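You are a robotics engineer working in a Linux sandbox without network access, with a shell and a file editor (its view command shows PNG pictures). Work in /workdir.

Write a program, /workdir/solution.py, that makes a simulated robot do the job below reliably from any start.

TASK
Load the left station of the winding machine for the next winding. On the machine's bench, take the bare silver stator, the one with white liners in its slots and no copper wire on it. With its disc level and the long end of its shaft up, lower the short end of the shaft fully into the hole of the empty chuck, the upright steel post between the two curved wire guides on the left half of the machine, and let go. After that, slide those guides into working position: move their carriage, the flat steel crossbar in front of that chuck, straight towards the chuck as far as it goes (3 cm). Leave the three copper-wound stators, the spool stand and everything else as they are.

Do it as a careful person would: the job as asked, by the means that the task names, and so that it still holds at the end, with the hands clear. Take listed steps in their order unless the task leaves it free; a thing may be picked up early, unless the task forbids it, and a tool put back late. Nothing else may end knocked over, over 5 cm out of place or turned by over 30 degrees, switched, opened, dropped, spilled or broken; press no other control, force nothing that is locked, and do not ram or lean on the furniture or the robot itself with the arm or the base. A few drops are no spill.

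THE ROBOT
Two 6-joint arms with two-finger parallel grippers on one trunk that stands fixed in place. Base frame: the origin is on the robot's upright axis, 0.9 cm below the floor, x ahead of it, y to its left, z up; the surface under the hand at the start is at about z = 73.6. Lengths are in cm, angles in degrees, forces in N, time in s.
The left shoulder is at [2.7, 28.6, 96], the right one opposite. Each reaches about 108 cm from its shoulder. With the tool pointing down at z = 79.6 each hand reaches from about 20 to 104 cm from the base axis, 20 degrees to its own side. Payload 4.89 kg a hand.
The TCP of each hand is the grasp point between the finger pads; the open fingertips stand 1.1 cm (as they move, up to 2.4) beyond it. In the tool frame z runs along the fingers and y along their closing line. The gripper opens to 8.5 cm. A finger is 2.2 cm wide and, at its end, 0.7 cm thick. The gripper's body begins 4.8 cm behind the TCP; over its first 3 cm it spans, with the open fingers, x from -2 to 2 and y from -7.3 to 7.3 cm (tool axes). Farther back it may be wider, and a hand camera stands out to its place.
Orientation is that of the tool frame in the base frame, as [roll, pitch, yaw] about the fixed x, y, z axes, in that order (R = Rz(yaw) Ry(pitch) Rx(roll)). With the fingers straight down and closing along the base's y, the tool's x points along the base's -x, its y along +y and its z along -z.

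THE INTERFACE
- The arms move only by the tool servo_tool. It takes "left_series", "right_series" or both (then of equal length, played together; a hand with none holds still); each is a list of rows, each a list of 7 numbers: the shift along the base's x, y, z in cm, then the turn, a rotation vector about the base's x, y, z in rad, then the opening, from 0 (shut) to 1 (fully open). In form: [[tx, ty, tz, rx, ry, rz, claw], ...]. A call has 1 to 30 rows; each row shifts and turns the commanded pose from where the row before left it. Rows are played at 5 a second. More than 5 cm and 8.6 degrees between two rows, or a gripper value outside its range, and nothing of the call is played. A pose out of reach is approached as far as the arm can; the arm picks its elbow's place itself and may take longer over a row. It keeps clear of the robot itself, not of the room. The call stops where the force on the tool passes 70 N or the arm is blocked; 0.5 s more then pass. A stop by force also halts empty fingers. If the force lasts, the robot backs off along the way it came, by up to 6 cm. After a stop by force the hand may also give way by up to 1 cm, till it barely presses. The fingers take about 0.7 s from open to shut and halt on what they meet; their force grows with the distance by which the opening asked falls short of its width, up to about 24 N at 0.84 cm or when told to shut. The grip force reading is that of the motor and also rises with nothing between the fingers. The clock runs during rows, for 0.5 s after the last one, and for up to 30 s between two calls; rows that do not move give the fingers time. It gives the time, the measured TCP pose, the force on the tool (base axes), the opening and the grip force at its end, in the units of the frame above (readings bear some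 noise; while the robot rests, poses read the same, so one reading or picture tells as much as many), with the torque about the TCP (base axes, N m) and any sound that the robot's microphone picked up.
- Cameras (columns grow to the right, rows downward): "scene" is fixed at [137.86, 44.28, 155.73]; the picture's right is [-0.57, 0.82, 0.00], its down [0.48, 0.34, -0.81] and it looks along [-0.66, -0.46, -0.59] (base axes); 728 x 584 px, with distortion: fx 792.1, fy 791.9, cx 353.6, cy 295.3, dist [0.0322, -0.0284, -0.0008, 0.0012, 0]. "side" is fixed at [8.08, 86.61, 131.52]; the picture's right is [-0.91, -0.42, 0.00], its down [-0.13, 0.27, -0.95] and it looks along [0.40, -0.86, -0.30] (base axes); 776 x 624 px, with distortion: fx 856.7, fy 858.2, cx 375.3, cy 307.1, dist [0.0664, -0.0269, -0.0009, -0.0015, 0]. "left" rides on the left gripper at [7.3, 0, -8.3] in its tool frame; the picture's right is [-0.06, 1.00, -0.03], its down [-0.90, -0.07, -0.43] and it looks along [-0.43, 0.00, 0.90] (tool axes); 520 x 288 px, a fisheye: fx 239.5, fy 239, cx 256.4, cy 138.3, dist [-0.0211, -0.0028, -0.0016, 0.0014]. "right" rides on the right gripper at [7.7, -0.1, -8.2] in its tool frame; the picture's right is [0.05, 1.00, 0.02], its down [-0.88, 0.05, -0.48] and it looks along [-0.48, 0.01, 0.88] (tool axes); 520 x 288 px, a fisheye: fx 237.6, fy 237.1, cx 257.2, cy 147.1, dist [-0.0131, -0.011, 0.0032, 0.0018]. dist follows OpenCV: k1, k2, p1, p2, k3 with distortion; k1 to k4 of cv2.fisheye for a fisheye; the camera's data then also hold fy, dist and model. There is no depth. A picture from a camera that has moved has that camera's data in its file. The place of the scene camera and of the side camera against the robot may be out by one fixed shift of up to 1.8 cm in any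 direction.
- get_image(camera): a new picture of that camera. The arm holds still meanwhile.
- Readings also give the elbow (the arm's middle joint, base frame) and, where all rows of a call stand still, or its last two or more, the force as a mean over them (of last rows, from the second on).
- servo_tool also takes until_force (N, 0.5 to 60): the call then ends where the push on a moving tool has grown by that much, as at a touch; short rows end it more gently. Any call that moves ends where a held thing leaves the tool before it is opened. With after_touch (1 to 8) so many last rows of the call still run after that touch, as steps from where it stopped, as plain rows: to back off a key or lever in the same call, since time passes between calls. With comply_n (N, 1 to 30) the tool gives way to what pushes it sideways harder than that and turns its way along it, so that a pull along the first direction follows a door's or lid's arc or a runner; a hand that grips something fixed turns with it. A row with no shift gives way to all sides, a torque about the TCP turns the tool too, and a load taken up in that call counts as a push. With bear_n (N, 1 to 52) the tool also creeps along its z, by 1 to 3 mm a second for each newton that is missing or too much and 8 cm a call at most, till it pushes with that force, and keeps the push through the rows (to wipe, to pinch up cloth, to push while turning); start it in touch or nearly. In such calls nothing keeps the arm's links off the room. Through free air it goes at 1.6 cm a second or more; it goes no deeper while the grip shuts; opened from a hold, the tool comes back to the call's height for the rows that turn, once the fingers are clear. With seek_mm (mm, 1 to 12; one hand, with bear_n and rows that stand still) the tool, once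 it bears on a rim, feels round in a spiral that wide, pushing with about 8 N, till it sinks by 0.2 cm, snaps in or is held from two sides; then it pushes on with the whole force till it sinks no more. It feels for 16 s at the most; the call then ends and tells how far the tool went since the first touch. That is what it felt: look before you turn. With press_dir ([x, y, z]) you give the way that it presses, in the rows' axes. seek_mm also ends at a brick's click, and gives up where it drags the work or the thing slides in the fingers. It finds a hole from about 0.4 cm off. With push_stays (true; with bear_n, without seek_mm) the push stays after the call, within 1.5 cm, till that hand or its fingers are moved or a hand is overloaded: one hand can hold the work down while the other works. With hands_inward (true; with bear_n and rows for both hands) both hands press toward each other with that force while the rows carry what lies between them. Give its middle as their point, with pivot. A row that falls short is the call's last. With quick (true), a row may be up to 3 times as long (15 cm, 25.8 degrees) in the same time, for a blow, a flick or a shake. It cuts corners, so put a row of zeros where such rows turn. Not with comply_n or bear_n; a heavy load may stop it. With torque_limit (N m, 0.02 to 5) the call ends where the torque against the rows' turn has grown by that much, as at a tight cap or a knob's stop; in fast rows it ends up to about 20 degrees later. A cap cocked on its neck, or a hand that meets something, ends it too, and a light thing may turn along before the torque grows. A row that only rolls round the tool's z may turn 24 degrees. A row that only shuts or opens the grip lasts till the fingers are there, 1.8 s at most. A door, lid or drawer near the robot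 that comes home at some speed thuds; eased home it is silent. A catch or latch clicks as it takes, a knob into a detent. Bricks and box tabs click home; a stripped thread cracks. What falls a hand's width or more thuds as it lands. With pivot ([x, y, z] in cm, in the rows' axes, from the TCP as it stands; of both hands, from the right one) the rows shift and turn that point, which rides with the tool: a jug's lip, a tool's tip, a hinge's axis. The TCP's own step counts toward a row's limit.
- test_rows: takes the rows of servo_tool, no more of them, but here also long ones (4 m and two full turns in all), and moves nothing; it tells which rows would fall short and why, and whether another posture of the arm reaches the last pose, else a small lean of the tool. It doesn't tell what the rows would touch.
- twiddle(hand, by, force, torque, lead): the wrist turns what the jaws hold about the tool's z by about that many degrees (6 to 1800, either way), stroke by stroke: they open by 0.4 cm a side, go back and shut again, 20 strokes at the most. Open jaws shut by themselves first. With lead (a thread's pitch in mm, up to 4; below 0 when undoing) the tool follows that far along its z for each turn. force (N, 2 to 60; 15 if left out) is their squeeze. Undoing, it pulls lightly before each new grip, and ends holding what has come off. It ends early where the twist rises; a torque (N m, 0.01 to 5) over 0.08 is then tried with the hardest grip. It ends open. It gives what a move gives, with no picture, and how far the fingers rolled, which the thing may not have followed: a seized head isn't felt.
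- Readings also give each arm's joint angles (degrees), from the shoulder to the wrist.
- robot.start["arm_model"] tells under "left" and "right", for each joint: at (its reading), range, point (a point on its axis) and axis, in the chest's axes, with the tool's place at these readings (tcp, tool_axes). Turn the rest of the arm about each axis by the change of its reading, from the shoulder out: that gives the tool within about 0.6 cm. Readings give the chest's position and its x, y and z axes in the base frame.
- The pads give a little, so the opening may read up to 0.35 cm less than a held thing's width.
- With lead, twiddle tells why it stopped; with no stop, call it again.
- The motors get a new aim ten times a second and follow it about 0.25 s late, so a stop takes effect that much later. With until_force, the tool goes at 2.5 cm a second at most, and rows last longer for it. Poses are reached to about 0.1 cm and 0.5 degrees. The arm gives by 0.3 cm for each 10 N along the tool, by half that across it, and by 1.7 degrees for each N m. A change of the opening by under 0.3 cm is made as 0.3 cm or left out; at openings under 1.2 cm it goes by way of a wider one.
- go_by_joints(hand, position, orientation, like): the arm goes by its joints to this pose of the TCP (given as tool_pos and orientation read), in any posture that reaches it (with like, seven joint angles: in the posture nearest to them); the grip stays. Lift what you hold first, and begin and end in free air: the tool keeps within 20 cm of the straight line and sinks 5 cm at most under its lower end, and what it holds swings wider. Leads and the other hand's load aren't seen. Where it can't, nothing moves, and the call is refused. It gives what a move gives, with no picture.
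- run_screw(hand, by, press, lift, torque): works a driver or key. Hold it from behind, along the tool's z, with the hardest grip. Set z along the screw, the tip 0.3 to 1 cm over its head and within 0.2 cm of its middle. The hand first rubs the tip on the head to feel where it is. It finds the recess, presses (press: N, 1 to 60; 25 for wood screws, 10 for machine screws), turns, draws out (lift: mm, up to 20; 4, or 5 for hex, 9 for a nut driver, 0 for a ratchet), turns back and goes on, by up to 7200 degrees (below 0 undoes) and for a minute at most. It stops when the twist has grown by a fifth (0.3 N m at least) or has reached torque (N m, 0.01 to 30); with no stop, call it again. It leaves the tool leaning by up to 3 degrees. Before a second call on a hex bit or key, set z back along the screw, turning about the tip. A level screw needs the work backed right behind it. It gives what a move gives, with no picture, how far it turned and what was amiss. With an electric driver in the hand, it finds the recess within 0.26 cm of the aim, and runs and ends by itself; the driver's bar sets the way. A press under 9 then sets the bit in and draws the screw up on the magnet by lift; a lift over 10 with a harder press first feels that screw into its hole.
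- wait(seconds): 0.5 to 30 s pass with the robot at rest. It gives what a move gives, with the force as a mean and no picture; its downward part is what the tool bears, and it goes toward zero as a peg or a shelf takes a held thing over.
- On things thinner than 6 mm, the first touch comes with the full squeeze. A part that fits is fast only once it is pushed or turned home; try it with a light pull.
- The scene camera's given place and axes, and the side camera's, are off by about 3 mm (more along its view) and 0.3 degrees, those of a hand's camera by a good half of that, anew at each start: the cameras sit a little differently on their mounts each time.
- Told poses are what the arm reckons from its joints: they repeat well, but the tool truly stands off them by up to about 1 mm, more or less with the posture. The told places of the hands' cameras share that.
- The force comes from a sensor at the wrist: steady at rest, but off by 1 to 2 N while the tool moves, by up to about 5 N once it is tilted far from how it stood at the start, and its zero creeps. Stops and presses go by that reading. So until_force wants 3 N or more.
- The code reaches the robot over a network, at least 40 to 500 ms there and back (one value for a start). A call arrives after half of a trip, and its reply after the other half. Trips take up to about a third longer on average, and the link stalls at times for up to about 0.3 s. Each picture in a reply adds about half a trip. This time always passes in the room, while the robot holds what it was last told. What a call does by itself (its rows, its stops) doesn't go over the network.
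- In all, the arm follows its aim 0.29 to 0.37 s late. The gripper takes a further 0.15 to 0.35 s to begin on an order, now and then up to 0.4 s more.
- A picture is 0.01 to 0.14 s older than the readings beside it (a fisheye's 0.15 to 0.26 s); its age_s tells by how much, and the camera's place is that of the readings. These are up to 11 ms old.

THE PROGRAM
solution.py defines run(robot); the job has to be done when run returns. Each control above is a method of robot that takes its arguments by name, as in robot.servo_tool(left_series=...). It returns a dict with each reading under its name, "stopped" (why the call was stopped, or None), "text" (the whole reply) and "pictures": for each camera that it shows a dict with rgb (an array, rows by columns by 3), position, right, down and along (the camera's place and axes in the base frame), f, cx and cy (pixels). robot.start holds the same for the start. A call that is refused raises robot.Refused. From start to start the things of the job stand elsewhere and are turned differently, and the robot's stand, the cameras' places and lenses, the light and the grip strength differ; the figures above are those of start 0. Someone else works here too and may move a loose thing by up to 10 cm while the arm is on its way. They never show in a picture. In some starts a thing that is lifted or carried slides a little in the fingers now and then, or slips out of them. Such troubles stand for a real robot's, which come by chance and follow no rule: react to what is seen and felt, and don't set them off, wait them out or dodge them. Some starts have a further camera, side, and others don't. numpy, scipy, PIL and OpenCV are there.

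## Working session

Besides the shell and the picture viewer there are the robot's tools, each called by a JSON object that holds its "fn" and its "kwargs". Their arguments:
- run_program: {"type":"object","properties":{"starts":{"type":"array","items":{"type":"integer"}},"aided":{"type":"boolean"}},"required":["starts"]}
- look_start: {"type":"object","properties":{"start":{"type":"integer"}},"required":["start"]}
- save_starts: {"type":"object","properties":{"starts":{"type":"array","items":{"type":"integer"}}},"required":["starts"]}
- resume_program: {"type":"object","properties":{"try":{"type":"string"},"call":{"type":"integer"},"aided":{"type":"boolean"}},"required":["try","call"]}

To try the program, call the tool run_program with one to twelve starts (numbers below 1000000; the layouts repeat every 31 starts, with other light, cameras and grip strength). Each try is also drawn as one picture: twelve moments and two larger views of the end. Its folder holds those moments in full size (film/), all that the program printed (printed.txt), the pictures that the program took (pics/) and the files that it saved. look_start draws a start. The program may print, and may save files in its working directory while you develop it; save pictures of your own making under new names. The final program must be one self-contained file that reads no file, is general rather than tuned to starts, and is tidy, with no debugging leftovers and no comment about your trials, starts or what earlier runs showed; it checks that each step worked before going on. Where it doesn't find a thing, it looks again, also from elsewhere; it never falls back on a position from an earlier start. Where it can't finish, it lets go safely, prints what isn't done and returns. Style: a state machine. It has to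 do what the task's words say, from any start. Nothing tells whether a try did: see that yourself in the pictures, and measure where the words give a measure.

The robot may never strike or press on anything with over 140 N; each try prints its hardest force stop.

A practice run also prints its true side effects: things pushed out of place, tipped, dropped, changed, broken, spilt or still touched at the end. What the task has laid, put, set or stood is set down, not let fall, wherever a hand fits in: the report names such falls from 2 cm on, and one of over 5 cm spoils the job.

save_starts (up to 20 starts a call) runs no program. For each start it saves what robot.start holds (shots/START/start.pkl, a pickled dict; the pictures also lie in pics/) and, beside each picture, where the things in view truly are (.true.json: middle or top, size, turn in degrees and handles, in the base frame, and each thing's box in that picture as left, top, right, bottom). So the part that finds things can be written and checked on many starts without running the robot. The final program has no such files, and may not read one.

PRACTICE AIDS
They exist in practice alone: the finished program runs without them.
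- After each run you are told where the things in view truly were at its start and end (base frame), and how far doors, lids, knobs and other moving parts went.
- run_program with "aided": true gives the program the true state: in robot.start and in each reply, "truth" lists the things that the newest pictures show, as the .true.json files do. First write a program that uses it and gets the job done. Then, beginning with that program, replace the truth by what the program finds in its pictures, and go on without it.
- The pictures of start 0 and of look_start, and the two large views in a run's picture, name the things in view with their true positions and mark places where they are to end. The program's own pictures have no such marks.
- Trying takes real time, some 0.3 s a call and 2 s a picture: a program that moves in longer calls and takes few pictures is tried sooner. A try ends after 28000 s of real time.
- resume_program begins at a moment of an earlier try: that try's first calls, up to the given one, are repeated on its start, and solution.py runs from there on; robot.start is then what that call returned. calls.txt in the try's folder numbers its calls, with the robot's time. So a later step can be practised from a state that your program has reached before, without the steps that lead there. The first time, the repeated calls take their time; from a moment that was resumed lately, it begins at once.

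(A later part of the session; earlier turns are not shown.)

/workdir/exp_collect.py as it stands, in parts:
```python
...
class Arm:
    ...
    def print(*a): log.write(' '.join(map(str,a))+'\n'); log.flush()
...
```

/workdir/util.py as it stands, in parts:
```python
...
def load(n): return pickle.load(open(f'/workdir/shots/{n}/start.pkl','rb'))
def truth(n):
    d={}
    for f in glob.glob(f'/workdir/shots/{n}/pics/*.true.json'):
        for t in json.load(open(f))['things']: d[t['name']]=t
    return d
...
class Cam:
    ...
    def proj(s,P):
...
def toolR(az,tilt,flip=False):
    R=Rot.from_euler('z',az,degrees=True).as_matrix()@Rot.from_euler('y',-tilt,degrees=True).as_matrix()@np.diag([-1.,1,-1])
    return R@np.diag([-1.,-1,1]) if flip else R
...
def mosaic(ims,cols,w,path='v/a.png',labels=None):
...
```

{"fn": "run_program", "kwargs": {"starts": [2,4,5,9,10,11,12,14], "aided": true}}

```text
start 2: the program ran to its end; ended at 46 s after 26 calls; force stops 0; side effects: none; picture: runs/005_start2/film.png
truly, at the start (base frame, cm): bare lined stator middle [32.3, -10.0, 78.9], turned -56.0 degrees; left chuck bore top [81.2, 11.2, 77.2], turned -90.0 degrees; left wire guide carriage middle [77.6, 11.2, 78.6], slid to 0.0 (shut 0.0, open 2.9); slot liner middle [76.9, -17.7, 92.2], turned -91.0 degrees; slot liner middle [77.2, -22.6, 92.2], turned -102.0 degrees; slot liner middle [76.6, -11.9, 92.2], turned -94.0 degrees; slot liner middle [79.4, -17.7, 92.2], turned -71.0 degrees; slot liner middle [79.7, -22.7, 92.2], turned -75.0 degrees; slot liner middle [79.1, -11.9, 92.2], turned -96.0 degrees; slot liner middle [76.4, -7.4, 92.2], turned -76.0 degrees; slot liner clump middle [79.6, -20.7, 90.4], turned -87.0 degrees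; slot liner middle [81.9, -17.7, 92.2], turned -95.0 degrees; slot liner clump middle [79.1, -10.0, 90.4], turned -87.0 degrees; slot liner middle [82.1, -22.6, 92.2], turned -102.0 degrees; slot liner middle [81.6, -11.7, 92.2], turned -102.0 degrees; slot liner middle [78.8, -6.8, 92.2], turned -70.0 degrees
truly, at the end (base frame, cm): bare lined stator middle [31.0, -5.8, 78.5], turned -54.0 degrees; left chuck bore top [81.2, 11.2, 77.2], turned -90.0 degrees; left wire guide carriage middle [77.6, 11.2, 78.6], slid to 0.0 (shut 0.0, open 2.9); small green screwdriver middle [53.0, -11.0, 73.5], turned 88.0 degrees; wound stator middle [60.0, 6.0, 86.4], turned 131.0 degrees; grey spool stand middle [60.2, 3.4, 77.5], turned -90.0 degrees; right start button middle [52.1, -24.3, 73.7], slid to -0.0 (shut 0.0, open 0.4); orange wedge dish middle [60.1, -12.0, 73.3], turned -90.0 degrees; left start button middle [52.6, 21.8, 73.7], slid to -0.0 (shut 0.0, open 0.4); long hex key middle [56.8, -20.4, 72.9], turned -174.0 degrees; right emergency stop head middle [54.5, -27.0, 75.0], turned to -0.0 degrees (shut 0.0, open 45.0); right emergency stop middle [54.5, -27.0, 74.6], slid to -0.0 (shut 0.0, open 0.5); right pause button middle [51.7, -29.9, 73.7], slid to -0.0 (shut 0.0, open 0.4); short hex key middle [59.8, -18.7, 72.9], turned 174.0 degrees; left emergency stop head middle [55.2, 24.7, 75.0], turned to -0.0 degrees (shut 0.0, open 45.0); left emergency stop middle [55.2, 24.7, 74.6], slid to -0.0 (shut 0.0, open 0.5)
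truly, parts that move: left wire guide carriage slides from 0 (shut) to 29 (open) mm: 0 at the start, 0 to 0 on the way, 0 at the end; left emergency stop head turns from 0 (shut) to 45 (open) degrees: -0 at the start, -0 to -0 on the way, -0 at the end; left emergency stop slides from 0 (shut) to 5 (open) mm: -0 at the start, -0 to -0 on the way, -0 at the end; cutting pliers handle turns from 0 (shut) to -28 (open) degrees: -0 at the start, -0 to -0 on the way, -0 at the end; left pause button slides from 0 (shut) to 4 (open) mm: -0 at the start, -0 to -0 on the way, -0 at the end; left chuck screw turns from 0 (shut) to 360 (open) degrees: 0 at the start, 0 to 0 on the way, 0 at the end; left start button slides from 0 (shut) to 4 (open) mm: -0 at the start, -0 to -0 on the way, -0 at the end; left chuck turns from 0 (shut) to 360 (open) degrees: 0 at the start, 0 to 0 on the way, 0 at the end

start 4: the program ran to its end; ended at 47 s after 26 calls; force stops 0; side effects: none; picture: runs/005_start4/film.png
truly, at the start (base frame, cm): bare lined stator middle [40.2, -3.9, 77.3], turned -178.0 degrees; left chuck bore top [89.5, -3.6, 75.7], turned -91.0 degrees; left wire guide carriage middle [86.0, -3.6, 77.0], slid to 0.0 (shut 0.0, open 2.8); slot liner middle [84.9, -31.7, 90.4], turned -92.0 degrees; slot liner middle [85.1, -36.4, 90.4], turned -104.0 degrees; slot liner middle [84.7, -26.2, 90.4], turned -95.0 degrees; slot liner middle [87.3, -31.8, 90.4], turned -72.0 degrees; slot liner middle [84.6, -21.9, 90.4], turned -78.0 degrees; slot liner middle [87.4, -36.6, 90.4], turned -76.0 degrees; rusty wound stator middle [68.6, -37.0, 77.0], turned -160.0 degrees; slot liner middle [87.1, -26.2, 90.4], turned -97.0 degrees; slot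 liner clump middle [87.5, -34.7, 88.6], turned -88.0 degrees; right emergency stop head middle [62.7, -40.3, 73.6], turned to -0.0 degrees (shut 0.0, open 45.0); wound stator middle [68.8, -8.2, 84.6], turned 130.0 degrees; right emergency stop middle [62.7, -40.3, 73.2], slid to -0.0 (shut 0.0, open 0.5); right start button middle [60.4, -37.6, 72.3], slid to -0.0 (shut 0.0, open 0.4)
truly, at the end (base frame, cm): bare lined stator middle [39.1, -8.9, 77.0], turned -180.0 degrees; left chuck bore top [89.5, -3.6, 75.7], turned -91.0 degrees; left wire guide carriage middle [86.0, -3.6, 77.0], slid to 0.0 (shut 0.0, open 2.8); left start button middle [61.9, 7.3, 72.3], slid to -0.0 (shut 0.0, open 0.4); wound stator middle [68.8, -8.2, 84.6], turned 130.0 degrees; grey spool stand middle [68.8, -10.8, 76.0], turned -91.0 degrees; left pause button middle [61.9, 12.8, 72.3], slid to -0.0 (shut 0.0, open 0.4); left emergency stop head middle [64.4, 10.1, 73.6], turned to -0.0 degrees (shut 0.0, open 45.0); small green screwdriver middle [56.9, -26.1, 72.0], turned 104.0 degrees; left emergency stop middle [64.4, 10.1, 73.2], slid to -0.0 (shut 0.0, open 0.5); cutting pliers handle middle [67.8, 7.6, 71.8], turned to -0.0 degrees (shut 0.0, open -28.0); slot wedge middle [65.0, -24.9, 71.8], turned -103.0 degrees; cutting pliers middle [69.0, 6.0, 71.8], turned 38.0 degrees; slot wedge middle [66.9, -23.8, 72.0], turned -31.0 degrees; slot wedge middle [65.2, -27.2, 71.8], turned -66.0 degrees; slot wedge middle [66.3, -27.7, 71.9], turned -121.0 degrees
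truly, parts that move: left wire guide carriage slides from 0 (shut) to 28 (open) mm: 0 at the start, 0 to 0 on the way, 0 at the end; right emergency stop head turns from 0 (shut) to 45 (open) degrees: -0 at the start, -0 to -0 on the way, -0 at the end; right emergency stop slides from 0 (shut) to 5 (open) mm: -0 at the start, -0 to -0 on the way, -0 at the end; right start button slides from 0 (shut) to 4 (open) mm: -0 at the start, -0 to -0 on the way, -0 at the end; left emergency stop head turns from 0 (shut) to 45 (open) degrees: -0 at the start, -0 to -0 on the way, -0 at the end; left pause button slides from 0 (shut) to 4 (open) mm: -0 at the start, -0 to -0 on the way, -0 at the end; left emergency stop slides from 0 (shut) to 5 (open) mm: -0 at the start, -0 to -0 on the way, -0 at the end; left start button slides from 0 (shut) to 4 (open) mm: -0 at the start, -0 to -0 on the way, -0 at the end

start 5: the program ran to its end; ended at 127 s after 65 calls; force stops 0; side effects: none; picture: runs/005_start5/film.png
truly, at the start (base frame, cm): bare lined stator middle [45.1, -2.3, 76.5], turned -13.0 degrees; left chuck bore top [89.5, -4.6, 74.9], turned -92.0 degrees; left wire guide carriage middle [86.1, -4.6, 76.2], slid to 0.0 (shut 0.0, open 2.8); slot liner middle [84.6, -32.3, 89.6], turned -92.0 degrees; slot liner middle [84.7, -37.1, 89.6], turned -104.0 degrees; slot liner middle [84.5, -26.7, 89.6], turned -96.0 degrees; slot liner middle [87.0, -32.5, 89.6], turned -72.0 degrees; slot liner middle [87.1, -37.3, 89.6], turned -77.0 degrees; slot liner middle [84.3, -22.2, 89.6], turned -78.0 degrees; slot liner middle [86.9, -26.7, 89.6], turned -98.0 degrees; slot liner clump middle [87.2, -35.4, 87.9], turned -88.0 degrees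; slot liner middle [89.4, -32.5, 89.6], turned -96.0 degrees; slot liner middle [89.5, -37.3, 89.6], turned -103.0 degrees; slot liner clump middle [86.9, -24.9, 87.9], turned -88.0 degrees; slot liner middle [86.7, -21.7, 89.6], turned -72.0 degrees; slot liner middle [89.3, -26.6, 89.6], turned -103.0 degrees
truly, at the end (base frame, cm): bare lined stator middle [89.6, -4.6, 80.9], turned -8.0 degrees; left chuck bore top [89.5, -4.6, 74.9], turned -92.0 degrees; left wire guide carriage middle [88.5, -4.6, 76.2], slid to 2.39 (shut 0.0, open 2.8); wound stator middle [69.1, -9.1, 83.7], turned 123.0 degrees; left chuck screw middle [87.5, -4.5, 76.0], turned to 0.0 degrees (shut 0.0, open 360.0); slot liner middle [84.3, -22.2, 89.6], turned -78.0 degrees; slot liner middle [86.7, -21.7, 89.6], turned -72.0 degrees; left chuck middle [89.5, -4.6, 75.3], turned to -1.8 degrees (shut 0.0, open 360.0); slot liner middle [89.1, -21.8, 89.6], turned -89.0 degrees; slot liner middle [91.7, -22.0, 89.6], turned -76.0 degrees; grey spool stand middle [69.2, -11.6, 75.2], turned -92.0 degrees; slot liner middle [94.1, -21.8, 89.6], turned -91.0 degrees; slot liner clump middle [86.9, -24.9, 87.9], turned -88.0 degrees; cutting pliers middle [66.8, 2.2, 71.1], turned 38.0 degrees; slot liner middle [84.5, -26.7, 89.6], turned -96.0 degrees; left emergency stop head middle [64.9, 9.0, 72.8], turned to -0.0 degrees (shut 0.0, open 45.0)
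truly, parts that move: left wire guide carriage slides from 0 (shut) to 28 (open) mm: 0 at the start, 0 to 23.9 on the way, 23.9 at the end; left emergency stop head turns from 0 (shut) to 45 (open) degrees: -0 at the start, -0 to -0 on the way, -0 at the end; left emergency stop slides from 0 (shut) to 5 (open) mm: -0 at the start, -0 to -0 on the way, -0 at the end; left pause button slides from 0 (shut) to 4 (open) mm: -0 at the start, -0 to -0 on the way, -0 at the end; left start button slides from 0 (shut) to 4 (open) mm: -0 at the start, -0 to -0 on the way, -0 at the end; cutting pliers handle turns from 0 (shut) to -28 (open) degrees: -0 at the start, -0 to -0 on the way, -0 at the end; left more key slides from 0 (shut) to 3 (open) mm: -0 at the start, -0 to -0 on the way, -0 at the end; left chuck screw turns from 0 (shut) to 360 (open) degrees: 0 at the start, 0 to 0 on the way, 0 at the end

start 9: the program ran to its end; ended at 43 s after 26 calls; force stops 0; side effects: none; picture: runs/005_start9/film.png
truly, at the start (base frame, cm): bare lined stator middle [34.2, 2.4, 86.8], turned -49.0 degrees; left chuck bore top [90.9, -9.4, 85.0], turned -97.0 degrees; left wire guide carriage middle [87.0, -8.9, 86.4], slid to 0.0 (shut 0.0, open 3.2); wound stator middle [67.3, -12.2, 94.9], turned 124.0 degrees; small green screwdriver middle [52.0, -26.6, 80.8], turned 72.0 degrees; grey spool stand middle [67.1, -15.1, 85.3], turned -97.0 degrees; orange wedge dish middle [60.7, -30.6, 80.7], turned -75.0 degrees; slot liner middle [83.6, -29.3, 101.4], turned -83.0 degrees; slot liner middle [83.2, -34.1, 101.4], turned -101.0 degrees; left pause button middle [62.0, 11.9, 81.1], slid to -0.0 (shut 0.0, open 0.4); long hex key middle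 [60.4, -40.5, 80.3], turned 179.0 degrees; slot liner middle [82.8, -40.1, 101.4], turned -98.0 degrees; slot liner middle [86.2, -29.0, 101.4], turned -77.0 degrees; left emergency stop head middle [64.4, 8.7, 82.6], turned to -0.0 degrees (shut 0.0, open 45.0); right start button middle [54.8, -44.1, 81.1], slid to -0.0 (shut 0.0, open 0.4); left emergency stop middle [64.4, 8.7, 82.1], slid to -0.0 (shut 0.0, open 0.5)
truly, at the end (base frame, cm): bare lined stator middle [41.5, 6.6, 86.4], turned -50.0 degrees; left chuck bore top [90.9, -9.4, 85.0], turned -97.0 degrees; left wire guide carriage middle [87.0, -8.9, 86.4], slid to 0.0 (shut 0.0, open 3.2); left start button middle [61.3, 5.8, 81.1], slid to -0.0 (shut 0.0, open 0.4); left pause button middle [62.0, 11.9, 81.1], slid to -0.0 (shut 0.0, open 0.4); left emergency stop head middle [64.4, 8.7, 82.6], turned to -0.0 degrees (shut 0.0, open 45.0); left emergency stop middle [64.4, 8.7, 82.1], slid to -0.0 (shut 0.0, open 0.5); cutting pliers handle middle [66.6, 5.0, 80.6], turned to -0.0 degrees (shut 0.0, open -28.0); cutting pliers middle [68.2, 3.3, 80.6], turned 43.0 degrees; wound stator middle [67.3, -12.2, 94.9], turned 124.0 degrees; grey spool stand middle [67.1, -15.1, 85.3], turned -97.0 degrees; small green screwdriver middle [52.0, -26.6, 80.8], turned 72.0 degrees
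truly, parts that move: left wire guide carriage slides from 0 (shut) to 32 (open) mm: 0 at the start, 0 to 0 on the way, 0 at the end; left pause button slides from 0 (shut) to 4 (open) mm: -0 at the start, -0 to -0 on the way, -0 at the end; left emergency stop head turns from 0 (shut) to 45 (open) degrees: -0 at the start, -0 to -0 on the way, -0 at the end; right start button slides from 0 (shut) to 4 (open) mm: -0 at the start, -0 to -0 on the way, -0 at the end; left emergency stop slides from 0 (shut) to 5 (open) mm: -0 at the start, -0 to -0 on the way, -0 at the end; left start button slides from 0 (shut) to 4 (open) mm: -0 at the start, -0 to -0 on the way, -0 at the end; cutting pliers handle turns from 0 (shut) to -28 (open) degrees: -0 at the start, -0 to -0 on the way, -0 at the end; left chuck screw turns from 0 (shut) to 360 (open) degrees: 0 at the start, 0 to 0 on the way, 0 at the end

start 10: the program ran to its end; ended at 119 s after 65 calls; force stops 0; side effects: none; picture: runs/005_start10/film.png
truly, at the start (base frame, cm): bare lined stator middle [39.1, -10.5, 85.7], turned -78.0 degrees; left chuck bore top [96.1, -1.7, 83.9], turned -89.0 degrees; left wire guide carriage middle [92.2, -1.8, 85.4], slid to 0.0 (shut 0.0, open 3.1); wound stator middle [73.4, -7.7, 93.8], turned 132.0 degrees; left emergency stop head middle [67.8, 12.4, 81.6], turned to -0.0 degrees (shut 0.0, open 45.0); left pause button middle [64.9, 15.2, 80.1], slid to -0.0 (shut 0.0, open 0.4); left emergency stop middle [67.8, 12.4, 81.1], slid to -0.0 (shut 0.0, open 0.5); left start button middle [65.1, 9.2, 80.1], slid to -0.0 (shut 0.0, open 0.4); small green screwdriver middle [60.8, -26.3, 79.8], turned 57.0 degrees; cutting pliers handle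 middle [72.4, 10.4, 79.6], turned to -0.0 degrees (shut 0.0, open -28.0); grey spool stand middle [73.6, -10.5, 84.3], turned -89.0 degrees; cutting pliers middle [73.7, 8.5, 79.7], turned 37.0 degrees; orange wedge dish middle [73.8, -27.1, 79.7], turned -89.0 degrees; long hex key middle [67.6, -38.4, 79.3], turned -141.0 degrees; slot liner middle [91.5, -22.2, 99.9], turned -75.0 degrees; right start button middle [65.4, -40.5, 80.1], slid to -0.0 (shut 0.0, open 0.4)
truly, at the end (base frame, cm): bare lined stator middle [96.0, -1.7, 90.6], turned -58.0 degrees; left wire guide carriage middle [95.3, -1.7, 85.4], slid to 3.12 (shut 0.0, open 3.1); wound stator middle [73.3, -7.7, 93.8], turned 124.0 degrees; left chuck screw middle [93.7, -1.7, 85.1], turned to 0.0 degrees (shut 0.0, open 360.0); left chuck middle [96.0, -1.7, 84.4], turned to 0.0 degrees (shut 0.0, open 360.0); slot liner middle [91.5, -22.2, 99.9], turned -75.0 degrees; slot liner middle [94.1, -21.5, 99.9], turned -69.0 degrees; slot liner middle [96.6, -21.6, 99.9], turned -86.0 degrees; grey spool stand middle [73.6, -10.6, 84.3], turned -89.0 degrees; slot liner middle [99.3, -21.5, 99.9], turned -73.0 degrees; cutting pliers middle [73.7, 8.5, 79.7], turned 37.0 degrees; slot liner middle [101.8, -21.2, 99.9], turned -88.0 degrees; slot liner clump middle [94.4, -24.9, 98.0], turned -86.0 degrees; cutting pliers handle middle [72.4, 10.4, 79.6], turned to -0.0 degrees (shut 0.0, open -28.0); slot liner middle [91.9, -26.9, 99.9], turned -93.0 degrees; left emergency stop head middle [67.8, 12.4, 81.6], turned to -0.0 degrees (shut 0.0, open 45.0)
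truly, parts that move: left wire guide carriage slides from 0 (shut) to 31 (open) mm: 0 at the start, 0 to 31.2 on the way, 31.2 at the end; left emergency stop head turns from 0 (shut) to 45 (open) degrees: -0 at the start, -0 to -0 on the way, -0 at the end; left pause button slides from 0 (shut) to 4 (open) mm: -0 at the start, -0 to -0 on the way, -0 at the end; left emergency stop slides from 0 (shut) to 5 (open) mm: -0 at the start, -0 to -0 on the way, -0 at the end; left start button slides from 0 (shut) to 4 (open) mm: -0 at the start, -0 to -0 on the way, -0 at the end; cutting pliers handle turns from 0 (shut) to -28 (open) degrees: -0 at the start, -0 to -0 on the way, -0 at the end; right start button slides from 0 (shut) to 4 (open) mm: -0 at the start, -0 to -0 on the way, -0 at the end; left chuck screw turns from 0 (shut) to 360 (open) degrees: 0 at the start, 0 to 0 on the way, 0 at the end

start 11: the program ran to its end; ended at 135 s after 65 calls; force stops 0; side effects: none; picture: runs/005_start11/film.png
truly, at the start (base frame, cm): bare lined stator middle [46.2, -8.1, 81.1], turned -101.0 degrees; left chuck bore top [92.2, 4.2, 79.4], turned -88.0 degrees; left wire guide carriage middle [88.6, 4.0, 80.7], slid to 0.0 (shut 0.0, open 2.9); wound stator middle [71.2, -1.9, 88.6], turned 134.0 degrees; left pause button middle [62.8, 19.2, 75.8], slid to -0.0 (shut 0.0, open 0.4); left emergency stop head middle [65.5, 16.6, 77.2], turned to -0.0 degrees (shut 0.0, open 45.0); left emergency stop middle [65.5, 16.6, 76.8], slid to -0.0 (shut 0.0, open 0.5); small green screwdriver middle [63.3, -17.7, 75.6], turned 101.0 degrees; right start button middle [64.5, -32.7, 75.8], slid to -0.0 (shut 0.0, open 0.4); right emergency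 stop head middle [67.1, -35.3, 77.2], turned to -0.0 degrees (shut 0.0, open 45.0); slot liner middle [89.0, -19.5, 94.3], turned -92.0 degrees; rusty wound stator middle [72.9, -31.5, 80.7], turned -156.0 degrees; slot liner middle [89.5, -24.9, 94.3], turned -88.0 degrees; slot liner middle [88.5, -15.1, 94.3], turned -74.0 degrees; left start button middle [63.1, 13.6, 75.8], slid to -0.0 (shut 0.0, open 0.4); long hex key middle [69.5, -29.5, 75.1], turned -177.0 degrees
truly, at the end (base frame, cm): bare lined stator middle [92.3, 4.2, 85.6], turned -88.0 degrees; left chuck bore top [92.2, 4.2, 79.4], turned -88.0 degrees; left wire guide carriage middle [91.1, 4.1, 80.7], slid to 2.46 (shut 0.0, open 2.9); wound stator middle [71.2, -2.0, 88.6], turned 126.0 degrees; left chuck screw middle [90.0, 4.1, 80.5], turned to 0.0 degrees (shut 0.0, open 360.0); left chuck middle [92.1, 4.2, 79.8], turned to -0.1 degrees (shut 0.0, open 360.0); slot liner middle [88.5, -15.1, 94.3], turned -74.0 degrees; slot liner middle [90.9, -14.5, 94.3], turned -68.0 degrees; slot liner middle [93.2, -14.4, 94.3], turned -85.0 degrees; grey spool stand middle [71.5, -4.6, 79.7], turned -88.0 degrees; slot liner middle [95.7, -14.4, 94.3], turned -72.0 degrees; slot liner middle [98.0, -14.0, 94.3], turned -87.0 degrees; slot liner clump middle [91.2, -17.5, 92.5], turned -84.0 degrees; cutting pliers middle [66.6, 7.3, 75.4], turned 3.0 degrees; slot liner middle [89.0, -19.5, 94.3], turned -92.0 degrees; left emergency stop head middle [65.5, 16.6, 77.2], turned to -0.0 degrees (shut 0.0, open 45.0)
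truly, parts that move: left wire guide carriage slides from 0 (shut) to 29 (open) mm: 0 at the start, 0 to 24.6 on the way, 24.6 at the end; left pause button slides from 0 (shut) to 4 (open) mm: -0 at the start, -0 to -0 on the way, -0 at the end; left emergency stop head turns from 0 (shut) to 45 (open) degrees: -0 at the start, -0 to -0 on the way, -0 at the end; left emergency stop slides from 0 (shut) to 5 (open) mm: -0 at the start, -0 to -0 on the way, -0 at the end; right start button slides from 0 (shut) to 4 (open) mm: -0 at the start, -0 to -0 on the way, -0 at the end; right emergency stop head turns from 0 (shut) to 45 (open) degrees: -0 at the start, -0 to -0 on the way, -0 at the end; left start button slides from 0 (shut) to 4 (open) mm: -0 at the start, -0 to -0 on the way, -0 at the end; cutting pliers handle turns from 0 (shut) to -28 (open) degrees: -0 at the start, -0 to -0 on the way, -0 at the end

start 12: the program ran to its end; ended at 46 s after 26 calls; force stops 0; side effects: none; picture: runs/005_start12/film.png
truly, at the start (base frame, cm): bare lined stator middle [51.4, 1.2, 76.2], turned -125.0 degrees; left chuck bore top [91.4, -1.7, 74.7], turned -93.0 degrees; left wire guide carriage middle [88.0, -1.5, 75.9], slid to 0.0 (shut 0.0, open 2.8); wound stator middle [71.0, -5.6, 83.4], turned 129.0 degrees; slot liner middle [85.9, -19.0, 89.3], turned -79.0 degrees; slot liner middle [85.9, -23.4, 89.3], turned -97.0 degrees; slot liner middle [85.9, -29.0, 89.3], turned -94.0 degrees; slot liner middle [88.3, -18.5, 89.3], turned -73.0 degrees; slot liner middle [88.3, -23.4, 89.3], turned -99.0 degrees; slot liner clump middle [88.4, -21.7, 87.5], turned -90.0 degrees; slot liner middle [88.3, -29.2, 89.3], turned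 -74.0 degrees; slot liner middle [86.0, -33.7, 89.3], turned -105.0 degrees; slot liner middle [90.7, -18.7, 89.3], turned -90.0 degrees; slot liner middle [90.7, -23.4, 89.3], turned -105.0 degrees; slot liner clump middle [88.3, -21.4, 84.2], turned -90.0 degrees; grey spool stand middle [71.1, -8.1, 74.9], turned -93.0 degrees
truly, at the end (base frame, cm): bare lined stator middle [53.7, 9.0, 75.9], turned -127.0 degrees; left chuck bore top [91.4, -1.7, 74.7], turned -93.0 degrees; left wire guide carriage middle [88.0, -1.5, 75.9], slid to 0.0 (shut 0.0, open 2.8); left start button middle [64.7, 9.7, 71.3], slid to -0.0 (shut 0.0, open 0.4); left pause button middle [64.9, 15.1, 71.3], slid to -0.0 (shut 0.0, open 0.4); left emergency stop head middle [67.3, 12.4, 72.5], turned to -0.0 degrees (shut 0.0, open 45.0); left emergency stop middle [67.3, 12.4, 72.2], slid to -0.0 (shut 0.0, open 0.5); cutting pliers handle middle [73.5, 10.2, 70.8], turned to -0.0 degrees (shut 0.0, open -28.0); wound stator middle [71.0, -5.6, 83.4], turned 129.0 degrees; cutting pliers middle [74.7, 8.8, 70.8], turned 42.0 degrees; grey spool stand middle [71.1, -8.1, 74.9], turned -93.0 degrees; small green screwdriver middle [59.2, -22.8, 71.0], turned 75.0 degrees; orange wedge dish middle [70.3, -22.8, 70.9], turned -93.0 degrees; left chuck screw middle [89.3, -1.5, 75.7], turned to 0.0 degrees (shut 0.0, open 360.0)
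truly, parts that move: left wire guide carriage slides from 0 (shut) to 28 (open) mm: 0 at the start, 0 to 0 on the way, 0 at the end; left pause button slides from 0 (shut) to 4 (open) mm: -0 at the start, -0 to -0 on the way, -0 at the end; left emergency stop head turns from 0 (shut) to 45 (open) degrees: -0 at the start, -0 to -0 on the way, -0 at the end; left emergency stop slides from 0 (shut) to 5 (open) mm: -0 at the start, -0 to -0 on the way, -0 at the end; left start button slides from 0 (shut) to 4 (open) mm: -0 at the start, -0 to -0 on the way, -0 at the end; cutting pliers handle turns from 0 (shut) to -28 (open) degrees: -0 at the start, -0 to -0 on the way, -0 at the end; left chuck screw turns from 0 (shut) to 360 (open) degrees: 0 at the start, 0 to 0 on the way, 0 at the end; left chuck turns from 0 (shut) to 360 (open) degrees: 0 at the start, 0 to 0 on the way, 0 at the end

start 14: the program ran to its end; ended at 120 s after 66 calls; force stops 0; side effects: none; picture: runs/005_start14/film.png
truly, at the start (base frame, cm): bare lined stator middle [47.0, -6.6, 88.6], turned 82.0 degrees; left chuck bore top [91.2, 14.3, 86.7], turned -83.0 degrees; left wire guide carriage middle [87.2, 13.8, 88.2], slid to 0.0 (shut 0.0, open 3.2); wound stator middle [68.4, 5.8, 96.9], turned 138.0 degrees; left emergency stop head middle [60.6, 25.9, 84.2], turned to -0.0 degrees (shut 0.0, open 45.0); left emergency stop middle [60.6, 25.9, 83.8], slid to -0.0 (shut 0.0, open 0.5); left pause button middle [57.4, 28.5, 82.8], slid to -0.0 (shut 0.0, open 0.4); left start button middle [58.2, 22.3, 82.8], slid to -0.0 (shut 0.0, open 0.4); small green screwdriver middle [61.1, -15.4, 82.5], turned 79.0 degrees; cutting pliers handle middle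 [65.5, 22.7, 82.3], turned to -0.0 degrees (shut 0.0, open -28.0); cutting pliers middle [67.3, 21.2, 82.3], turned 52.0 degrees; slot wedge middle [67.9, -11.2, 82.2], turned -135.0 degrees; slot wedge middle [68.8, -12.1, 82.4], turned -23.0 degrees; right start button middle [63.6, -28.8, 82.8], slid to -0.0 (shut 0.0, open 0.4); slot liner middle [88.5, -7.1, 103.3], turned -70.0 degrees; slot liner middle [89.3, -11.9, 103.3], turned -87.0 degrees
truly, at the end (base frame, cm): bare lined stator middle [91.1, 14.3, 93.6], turned 100.0 degrees; left chuck bore top [91.2, 14.3, 86.7], turned -83.0 degrees; left wire guide carriage middle [90.4, 14.2, 88.2], slid to 3.23 (shut 0.0, open 3.2); wound stator middle [68.4, 5.8, 96.9], turned 130.0 degrees; left chuck screw middle [88.7, 14.0, 87.9], turned to 0.0 degrees (shut 0.0, open 360.0); left chuck middle [91.1, 14.3, 87.2], turned to -0.2 degrees (shut 0.0, open 360.0); slot liner middle [88.5, -7.1, 103.3], turned -70.0 degrees; slot liner middle [91.1, -6.2, 103.3], turned -63.0 degrees; grey spool stand middle [68.9, 2.9, 87.0], turned -83.0 degrees; cutting pliers middle [67.3, 21.2, 82.3], turned 52.0 degrees; slot liner clump middle [91.8, -9.6, 101.3], turned -80.0 degrees; cutting pliers handle middle [65.5, 22.7, 82.3], turned to -0.0 degrees (shut 0.0, open -28.0); slot liner middle [89.3, -11.9, 103.3], turned -87.0 degrees; slot liner middle [92.0, -11.6, 103.3], turned -89.0 degrees; left emergency stop head middle [60.6, 25.9, 84.2], turned to -0.0 degrees (shut 0.0, open 45.0); left emergency stop middle [60.6, 25.9, 83.8], slid to -0.0 (shut 0.0, open 0.5)
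truly, parts that move: left wire guide carriage slides from 0 (shut) to 32 (open) mm: 0 at the start, 0 to 32.3 on the way, 32.3 at the end; left emergency stop head turns from 0 (shut) to 45 (open) degrees: -0 at the start, -0 to -0 on the way, -0 at the end; left emergency stop slides from 0 (shut) to 5 (open) mm: -0 at the start, -0 to -0 on the way, -0 at the end; left pause button slides from 0 (shut) to 4 (open) mm: -0 at the start, -0 to -0 on the way, -0 at the end; left start button slides from 0 (shut) to 4 (open) mm: -0 at the start, -0 to -0 on the way, -0 at the end; cutting pliers handle turns from 0 (shut) to -28 (open) degrees: -0 at the start, -0 to -0 on the way, -0 at the end; right start button slides from 0 (shut) to 4 (open) mm: -0 at the start, -0 to -0 on the way, -0 at the end; left chuck screw turns from 0 (shut) to 360 (open) degrees: 0 at the start, 0 to 0 on the way, 0 at the end
```

```bash
cd /workdir; for n in 5 10; do grep -A40 '^touch' runs/005_start$n/log.txt | sed 's/stopped in row.*|/STOP |/' | cut -c1-150; done; python3 -c "
from util import *
L=[]
for n in (5,10,11,14):
    S=pickle.load(open(f'runs/005_start{n}/shots.pkl','rb'))
    print(n,[(p['tag'],p['truth']['wound stator']['yaw']) for p in S if 'wound stator' in p['truth']][-9:])
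    if n in (10,14):
        for p in S:
            if p['tag']=='prepush':
                if p['cam']=='scene':
                    u,v=Cam(p).proj(np.array(p['tcp'])+[0,0,6]).astype(int); L.append(p['rgb'][max(0,v-130):v+130,max(0,u-200):u+200])
                else: L.append(p['rgb'])
mosaic(L,2,700)
"
```

```text
touch 70.0 [89.54, -4.6, 84.35] [179.9, 55.0, 148.2] [2.4, 0.1, -12.8] 1.22 STOP | [89.5, -4.6, 84.4] 0 0.0
in 78.0 [89.8, -4.6, 84.43] [-178.9, 53.8, 149.5] [2.88, 0.75, -7.84] 1.22 STOP | [89.7, -4.6, 81.0] 2 0.0
open 80.5 [89.81, -4.6, 84.43] [-178.8, 53.7, 149.5] [1.61, 0.83, -4.25] 4.25 None | [89.7, -4.6, 81.0] 2 0.0
loaded 85.7 [78.66, 0.87, 97.47] [179.9, 20.2, 153.2] [0.81, 0.62, -1.93] 4.25 None | [89.6, -4.6, 80.9] 0 0.0
prepush 94.2 [74.46, 0.79, 74.69] [-179.4, 15.1, 163.0] [1.23, 1.24, 1.01] 0.0 None | [89.6, -4.6, 80.9] 0 0.0
STOP stopped in row 3 (left hand): the force on the tool changed by as much as was asked; the commanded pose now lies on the row's line, as far along 
bench 96.3 [74.46, 0.82, 74.61] [-179.4, 15.2, 162.9] [0.4, 2.1, -1.1] 0.0 STOP | [89.6, -4.6, 80.9] 0 0.0
tcp over bench 4.010000000000005
contact 102.7 [81.46, 0.63, 75.15] [-179.7, 15.2, 162.9] [0.39, 0.62, -0.91] 0.0 None | [89.6, -4.6, 80.9] 0 0.0
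contact x 3.531246358926733
push 104.6 [81.84, 0.55, 75.13] [-179.2, 15.0, 163.1] [0.23, 0.41, -1.4] 0.0 None | [89.6, -4.6, 80.9] 0 0.0
push 106.5 [82.12, 0.48, 75.05] [-179.4, 15.3, 163.0] [-4.88, 0.66, -0.96] 0.0 None | [89.6, -4.6, 80.9] 0 0.0
push 108.3 [82.27, 0.48, 75.05] [-179.6, 16.0, 163.9] [-19.0, 0.83, -1.57] 0.0 None | [89.6, -4.6, 80.9] 0 0.01
push 110.5 [83.01, 0.45, 75.05] [-179.4, 15.5, 163.2] [-21.35, -0.38, -1.8] 0.0 None | [89.6, -4.6, 80.9] 0 0.87
push 112.3 [83.47, 0.48, 75.07] [-179.3, 15.1, 162.7] [-21.37, -1.99, -2.76] 0.0 None | [89.6, -4.6, 80.9] 0 1.36
push 114.0 [83.79, 0.44, 75.07] [-179.3, 15.1, 162.7] [-20.71, -2.49, -4.82] 0.0 None | [89.6, -4.6, 80.9] 0 1.69
push 115.9 [84.24, 0.44, 75.07] [-179.4, 15.2, 162.9] [-21.39, -4.14, -4.79] 0.0 None | [89.6, -4.6, 80.9] 0 2.1
push 117.8 [84.4, 0.42, 75.05] [-179.4, 15.3, 162.5] [-27.84, -3.62, -3.45] 0.0 None | [89.6, -4.6, 80.9] 0 2.29
push 119.9 [84.47, 0.44, 75.05] [-179.4, 15.8, 161.7] [-50.33, 3.47, -2.2] 0.0 None | [89.6, -4.6, 80.9] 0 2.39
pushed 119.9 [84.47, 0.44, 75.05] [-179.4, 15.8, 161.7] [-50.33, 3.47, -2.2] 0.0 None | [89.6, -4.6, 80.9] 0 2.39
end 126.7 [78.78, 0.85, 97.47] [179.9, 19.8, 152.9] [0.74, 0.78, -1.18] 8.53 None | [89.6, -4.6, 80.9] 0 2.39
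touch 66.1 [96.04, -1.67, 97.45] [179.6, 54.9, 150.3] [-0.2, 1.4, -11.3] 1.4 STOP | [96.1, -1.7, 94.4] 0 0.0
in 73.3 [95.9, -1.72, 94.61] [178.9, 55.4, 150.0] [0.36, 1.87, -8.56] 1.4 STOP | [96.0, -1.7, 90.6] 1 0.0
open 76.9 [95.88, -1.74, 94.61] [178.6, 55.4, 149.8] [0.06, 2.31, -2.12] 4.25 None | [96.0, -1.7, 90.6] 1 0.0
loaded 81.9 [84.91, 3.07, 106.76] [180.0, 20.3, 156.1] [0.19, 0.6, -0.43] 4.25 None | [96.0, -1.7, 90.6] 0 0.0
prepush 90.0 [79.32, 3.4, 83.14] [-179.6, 14.8, 166.4] [1.36, 1.77, 1.2] 0.0 None | [96.0, -1.7, 90.6] 0 0.0
STOP stopped in row 7 (left hand): the force on the tool changed by as much as was asked; the commanded pose now lies on the row's line, as far along 
bench 92.6 [79.34, 3.38, 82.3] [-179.6, 14.9, 166.3] [0.6, 0.1, 0.3] 0.0 STOP | [96.0, -1.7, 90.6] 0 0.0
tcp over bench 3.200000000000003
STOP stopped in row 6 (left hand): the force on the tool changed by as much as was asked; the commanded pose now lies on the row's line, as far along 
contact 96.0 [80.9, 3.35, 82.83] [179.9, 15.2, 166.2] [-0.5, 0.5, -0.6] 0.0 STOP | [96.0, -1.7, 90.6] 0 0.0
contact x -1.9640957684143086
push 97.8 [80.93, 3.33, 82.85] [180.0, 14.6, 166.2] [-12.08, 1.41, 0.98] 0.0 None | [96.0, -1.7, 90.6] 0 0.0
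push 99.8 [81.2, 3.34, 82.85] [180.0, 14.4, 166.2] [-26.73, 2.28, 3.74] 0.0 None | [96.0, -1.7, 90.6] 0 0.27
push 102.0 [82.2, 3.36, 82.84] [-180.0, 14.9, 166.2] [-26.41, 2.01, 3.32] 0.0 None | [96.0, -1.7, 90.6] 0 1.26
push 103.6 [82.44, 3.36, 82.81] [179.9, 15.4, 166.2] [-26.5, 1.97, 3.09] 0.0 None | [96.0, -1.7, 90.6] 0 1.54
push 105.4 [82.86, 3.37, 82.82] [180.0, 15.4, 166.2] [-26.32, 0.72, 2.71] 0.0 None | [96.0, -1.7, 90.6] 0 1.96
push 107.2 [83.35, 3.38, 82.85] [179.7, 15.1, 166.1] [-26.61, 0.65, 3.53] 0.0 None | [96.0, -1.7, 90.6] 0 2.42
push 108.8 [83.64, 3.37, 82.83] [179.7, 15.1, 166.0] [-26.44, -0.12, 3.14] 0.0 None | [96.0, -1.7, 90.6] 0 2.74
push 110.5 [84.04, 3.41, 82.83] [-179.8, 15.2, 166.0] [-28.63, -0.44, 3.32] 0.0 None | [96.0, -1.7, 90.6] 0 3.12
push 112.4 [84.07, 3.4, 82.85] [-179.6, 14.6, 166.5] [-41.54, 0.49, 4.77] 0.0 None | [96.0, -1.7, 90.6] 0 3.12
pushed 112.4 [84.07, 3.4, 82.85] [-179.6, 14.6, 166.5] [-41.54, 0.49, 4.77] 0.0 None | [96.0, -1.7, 90.6] 0 3.12
end 118.8 [85.02, 3.08, 106.82] [-179.9, 20.0, 156.2] [0.13, 0.33, -0.21] 8.53 None | [96.0, -1.7, 90.6] 0 3.12
5 [('held', 130.0), ('held', 130.0), ('in', 130.0), ('loaded', 130.0), ('prepush', 126.0), ('prepush', 125.0), ('pushed', 123.0), ('pushed', 123.0), ('end', 123.0)]
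10 [('held', 132.0), ('held', 132.0), ('in', 132.0), ('loaded', 132.0), ('prepush', 130.0), ('prepush', 130.0), ('pushed', 124.0), ('pushed', 124.0), ('end', 124.0)]
11 [('held', 134.0), ('held', 134.0), ('in', 134.0), ('loaded', 134.0), ('prepush', 130.0), ('prepush', 129.0), ('pushed', 126.0), ('pushed', 126.0), ('end', 126.0)]
14 [('held', 138.0), ('held', 138.0), ('in', 138.0), ('loaded', 138.0), ('prepush', 133.0), ('prepush', 132.0), ('pushed', 130.0), ('pushed', 130.0), ('end', 130.0)]
```

View /workdir/v/a.png

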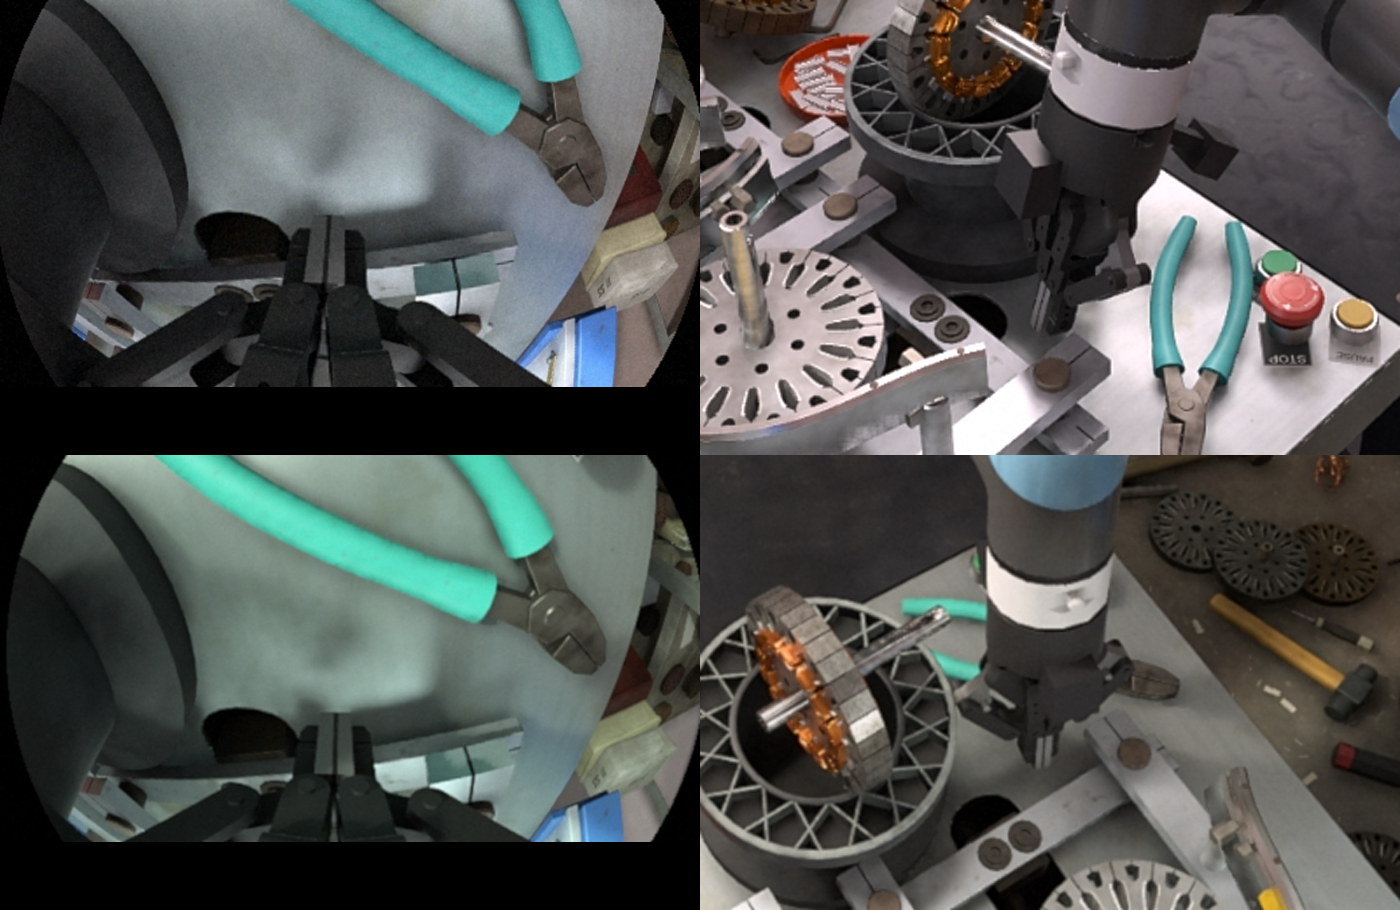

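```bash
cd /workdir; cat > pushopt.py <<'EOF'
from util import *
t=truth(7); print(t['grey spool stand']); print(truth(10)['cutting pliers'])
pts=[];tipmask=[]
out=np.array([(0.7,2.4,1.1),(0.8,-0.5,1.1),(1.5,-1.4,1.4),(3.0,-2.3,1.4),(6.1,-6.1,1.4),(5.8,-6.9,1.4),(3.8,-9,1.9)])
for a,b in zip(out[:-1],out[1:]):
    for f in np.linspace(0,1,7):
        y,z,x=a+f*(b-a)
        for sx in(-1,0,1):
            for sy in(-1,1): pts.append((sx*x,sy*y,z))
for sx in(-1,1):
    for sy in(-1,1): pts.append((sx*1.95,sy*1.3,-1.6))
for z in np.arange(-9.5,-26,-1.5):
    for a in np.arange(12)*np.pi/6: pts.append((3.9*np.cos(a),3.9*np.sin(a),z))
for y in(-2,0,2):
    for z in(-8,-10,-12): pts.append((-5.4,y,z))
for y in(-1.4,1.4):
    for x,z in((6.3,-9),(8.6,-7.8),(9.8,-10.2),(7.5,-11.5)): pts.append((x,y,z))
pts=np.array(pts)
def box(P,lo,hi):
    d=np.maximum(np.array(lo)-P,P-np.array(hi)); return np.linalg.norm(np.maximum(d,0),axis=-1)+np.minimum(d.max(-1),0)
def cyl(P,c,r,h,ax=2):
    Q=P-c; o=[i for i in range(3) if i!=ax]; d=np.stack([np.hypot(Q[...,o[0]],Q[...,o[1]])-r,abs(Q[...,ax])-h],-1); return np.linalg.norm(np.maximum(d,0),axis=-1)+np.minimum(d.max(-1),0)
def fixed(P): return dict(spool=cyl(P,(-20.8,-7.8,4.8),7.8,4.8).min(),shaft=cyl(P,(-20.9,-5.1,13.5),.7,6.2,1).min(),wdisc=cyl(P,(-20.9,-7.2,13.5),6.05,1.6,1).min(),disc=cyl(P,(0,0,8.5),6.05,1).min())
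def carr(P): return dict(arm=box(P,(-14.2,7.65,1.7),(0,10.35,3.7)).min(),bolt=cyl(P,(-11,9,3.9),1,.3).min(),guide=box(P,(-5.8,8.5,8),(2,11.2,11.7)).min())
def ev(y,lb,ll,spin):
    z=np.array([np.tan(np.radians(lb)),-np.tan(np.radians(ll)),-1]); z/=np.linalg.norm(z)
    R=Rot.align_vectors([z],[(0,0,-1)])[0].as_matrix()@toolR(spin,0)
    Q=pts@R.T; tip=Q[pts[:,2]>2.39]; lead=tip[tip[:,0].argmax()]
    Q=Q+(-12.05-lead[0],y-(R[:,2]*2.4)[1],.4-tip[:,2].min()); zl=lead[2]+.4-tip[:,2].min()
    desc=np.vstack([Q+(-.9,0,h) for h in np.arange(0,14,1.)])
    d=fixed(np.vstack([desc,Q,Q+(2.9,0,0)])); d.update(carr(np.vstack([desc,Q])))
    return d,zl
res=[]
for y in (3,3.5,4,4.5,5,5.5):
  for lb in (5,10,15,20):
    for ll in (0,5,10,15,20):
      for spin in range(-90,46,15):
        d,zl=ev(y,lb,ll,spin); res.append((min(min(d['spool'],d['shaft'],d['wdisc'],d['disc'])/1.6,d['arm'],d['bolt'],d['guide']),y,lb,ll,spin,round(zl,2),{k:round(float(v),1) for k,v in d.items()}))
res.sort(key=lambda r:-r[0])
for r in res[:10]: print('%.2f'%r[0],*r[1:])
print(ev(4.3,14.5,4,-15))
EOF
python3 pushopt.py
```

```text
{'name': 'grey spool stand', 'centre': [72.1, -7.3, 78.3], 'size': [16.4, 16.4, 9.7], 'yaw': -91.0, 'tilt': 0, 'foot_top_z': [73.4, 83.1], 'box': [98, 156, 187, 247]}
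{'name': 'cutting pliers', 'centre': [73.7, 8.5, 79.7], 'size': [20.6, 4.5, 1.2], 'yaw': 37.0, 'tilt': 0, 'foot_top_z': [79.1, 80.3], 'box': [134, 78, 219, 163]}
1.11 3 10 20 -75 1.31 {'spool': 2.9, 'shaft': 1.8, 'wdisc': 6.7, 'disc': 2.1, 'arm': 1.2, 'bolt': 1.5, 'guide': 2.9}
1.08 3.5 15 20 -90 0.74 {'spool': 3.0, 'shaft': 1.9, 'wdisc': 7.4, 'disc': 2.2, 'arm': 1.1, 'bolt': 1.7, 'guide': 3.1}
1.03 3 5 20 -75 1.17 {'spool': 3.0, 'shaft': 2.0, 'wdisc': 6.7, 'disc': 1.6, 'arm': 1.2, 'bolt': 1.4, 'guide': 2.2}
1.00 3 15 20 -75 1.45 {'spool': 2.7, 'shaft': 1.6, 'wdisc': 6.6, 'disc': 2.7, 'arm': 1.2, 'bolt': 1.7, 'guide': 3.6}
1.00 3.5 10 15 -75 1.17 {'spool': 2.7, 'shaft': 1.6, 'wdisc': 6.2, 'disc': 2.0, 'arm': 1.1, 'bolt': 1.5, 'guide': 3.0}
0.98 3 15 20 -90 0.74 {'spool': 2.6, 'shaft': 1.6, 'wdisc': 6.9, 'disc': 1.9, 'arm': 1.5, 'bolt': 2.1, 'guide': 3.3}
0.95 3.5 10 20 -90 0.63 {'spool': 3.4, 'shaft': 2.8, 'wdisc': 7.5, 'disc': 1.5, 'arm': 1.0, 'bolt': 1.5, 'guide': 2.4}
0.94 4 15 15 -90 0.75 {'spool': 2.5, 'shaft': 1.5, 'wdisc': 6.9, 'disc': 2.1, 'arm': 1.0, 'bolt': 1.5, 'guide': 3.2}
0.93 3.5 15 15 -75 1.32 {'spool': 2.6, 'shaft': 1.5, 'wdisc': 6.1, 'disc': 2.6, 'arm': 1.1, 'bolt': 1.7, 'guide': 3.7}
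0.93 3.5 5 15 -75 1.02 {'spool': 2.8, 'shaft': 1.7, 'wdisc': 6.2, 'disc': 1.5, 'arm': 1.0, 'bolt': 1.4, 'guide': 2.4}
({'spool': np.float64(-0.48330799399410207), 'shaft': np.float64(0.599403664494117), 'wdisc': np.float64(4.2322078495134186), 'disc': np.float64(3.668886129776955), 'arm': np.float64(1.227953493313973), 'bolt': np.float64(1.8843115943385031), 'guide': np.float64(5.378265599117372)}, np.float64(0.9693117894566852))
```

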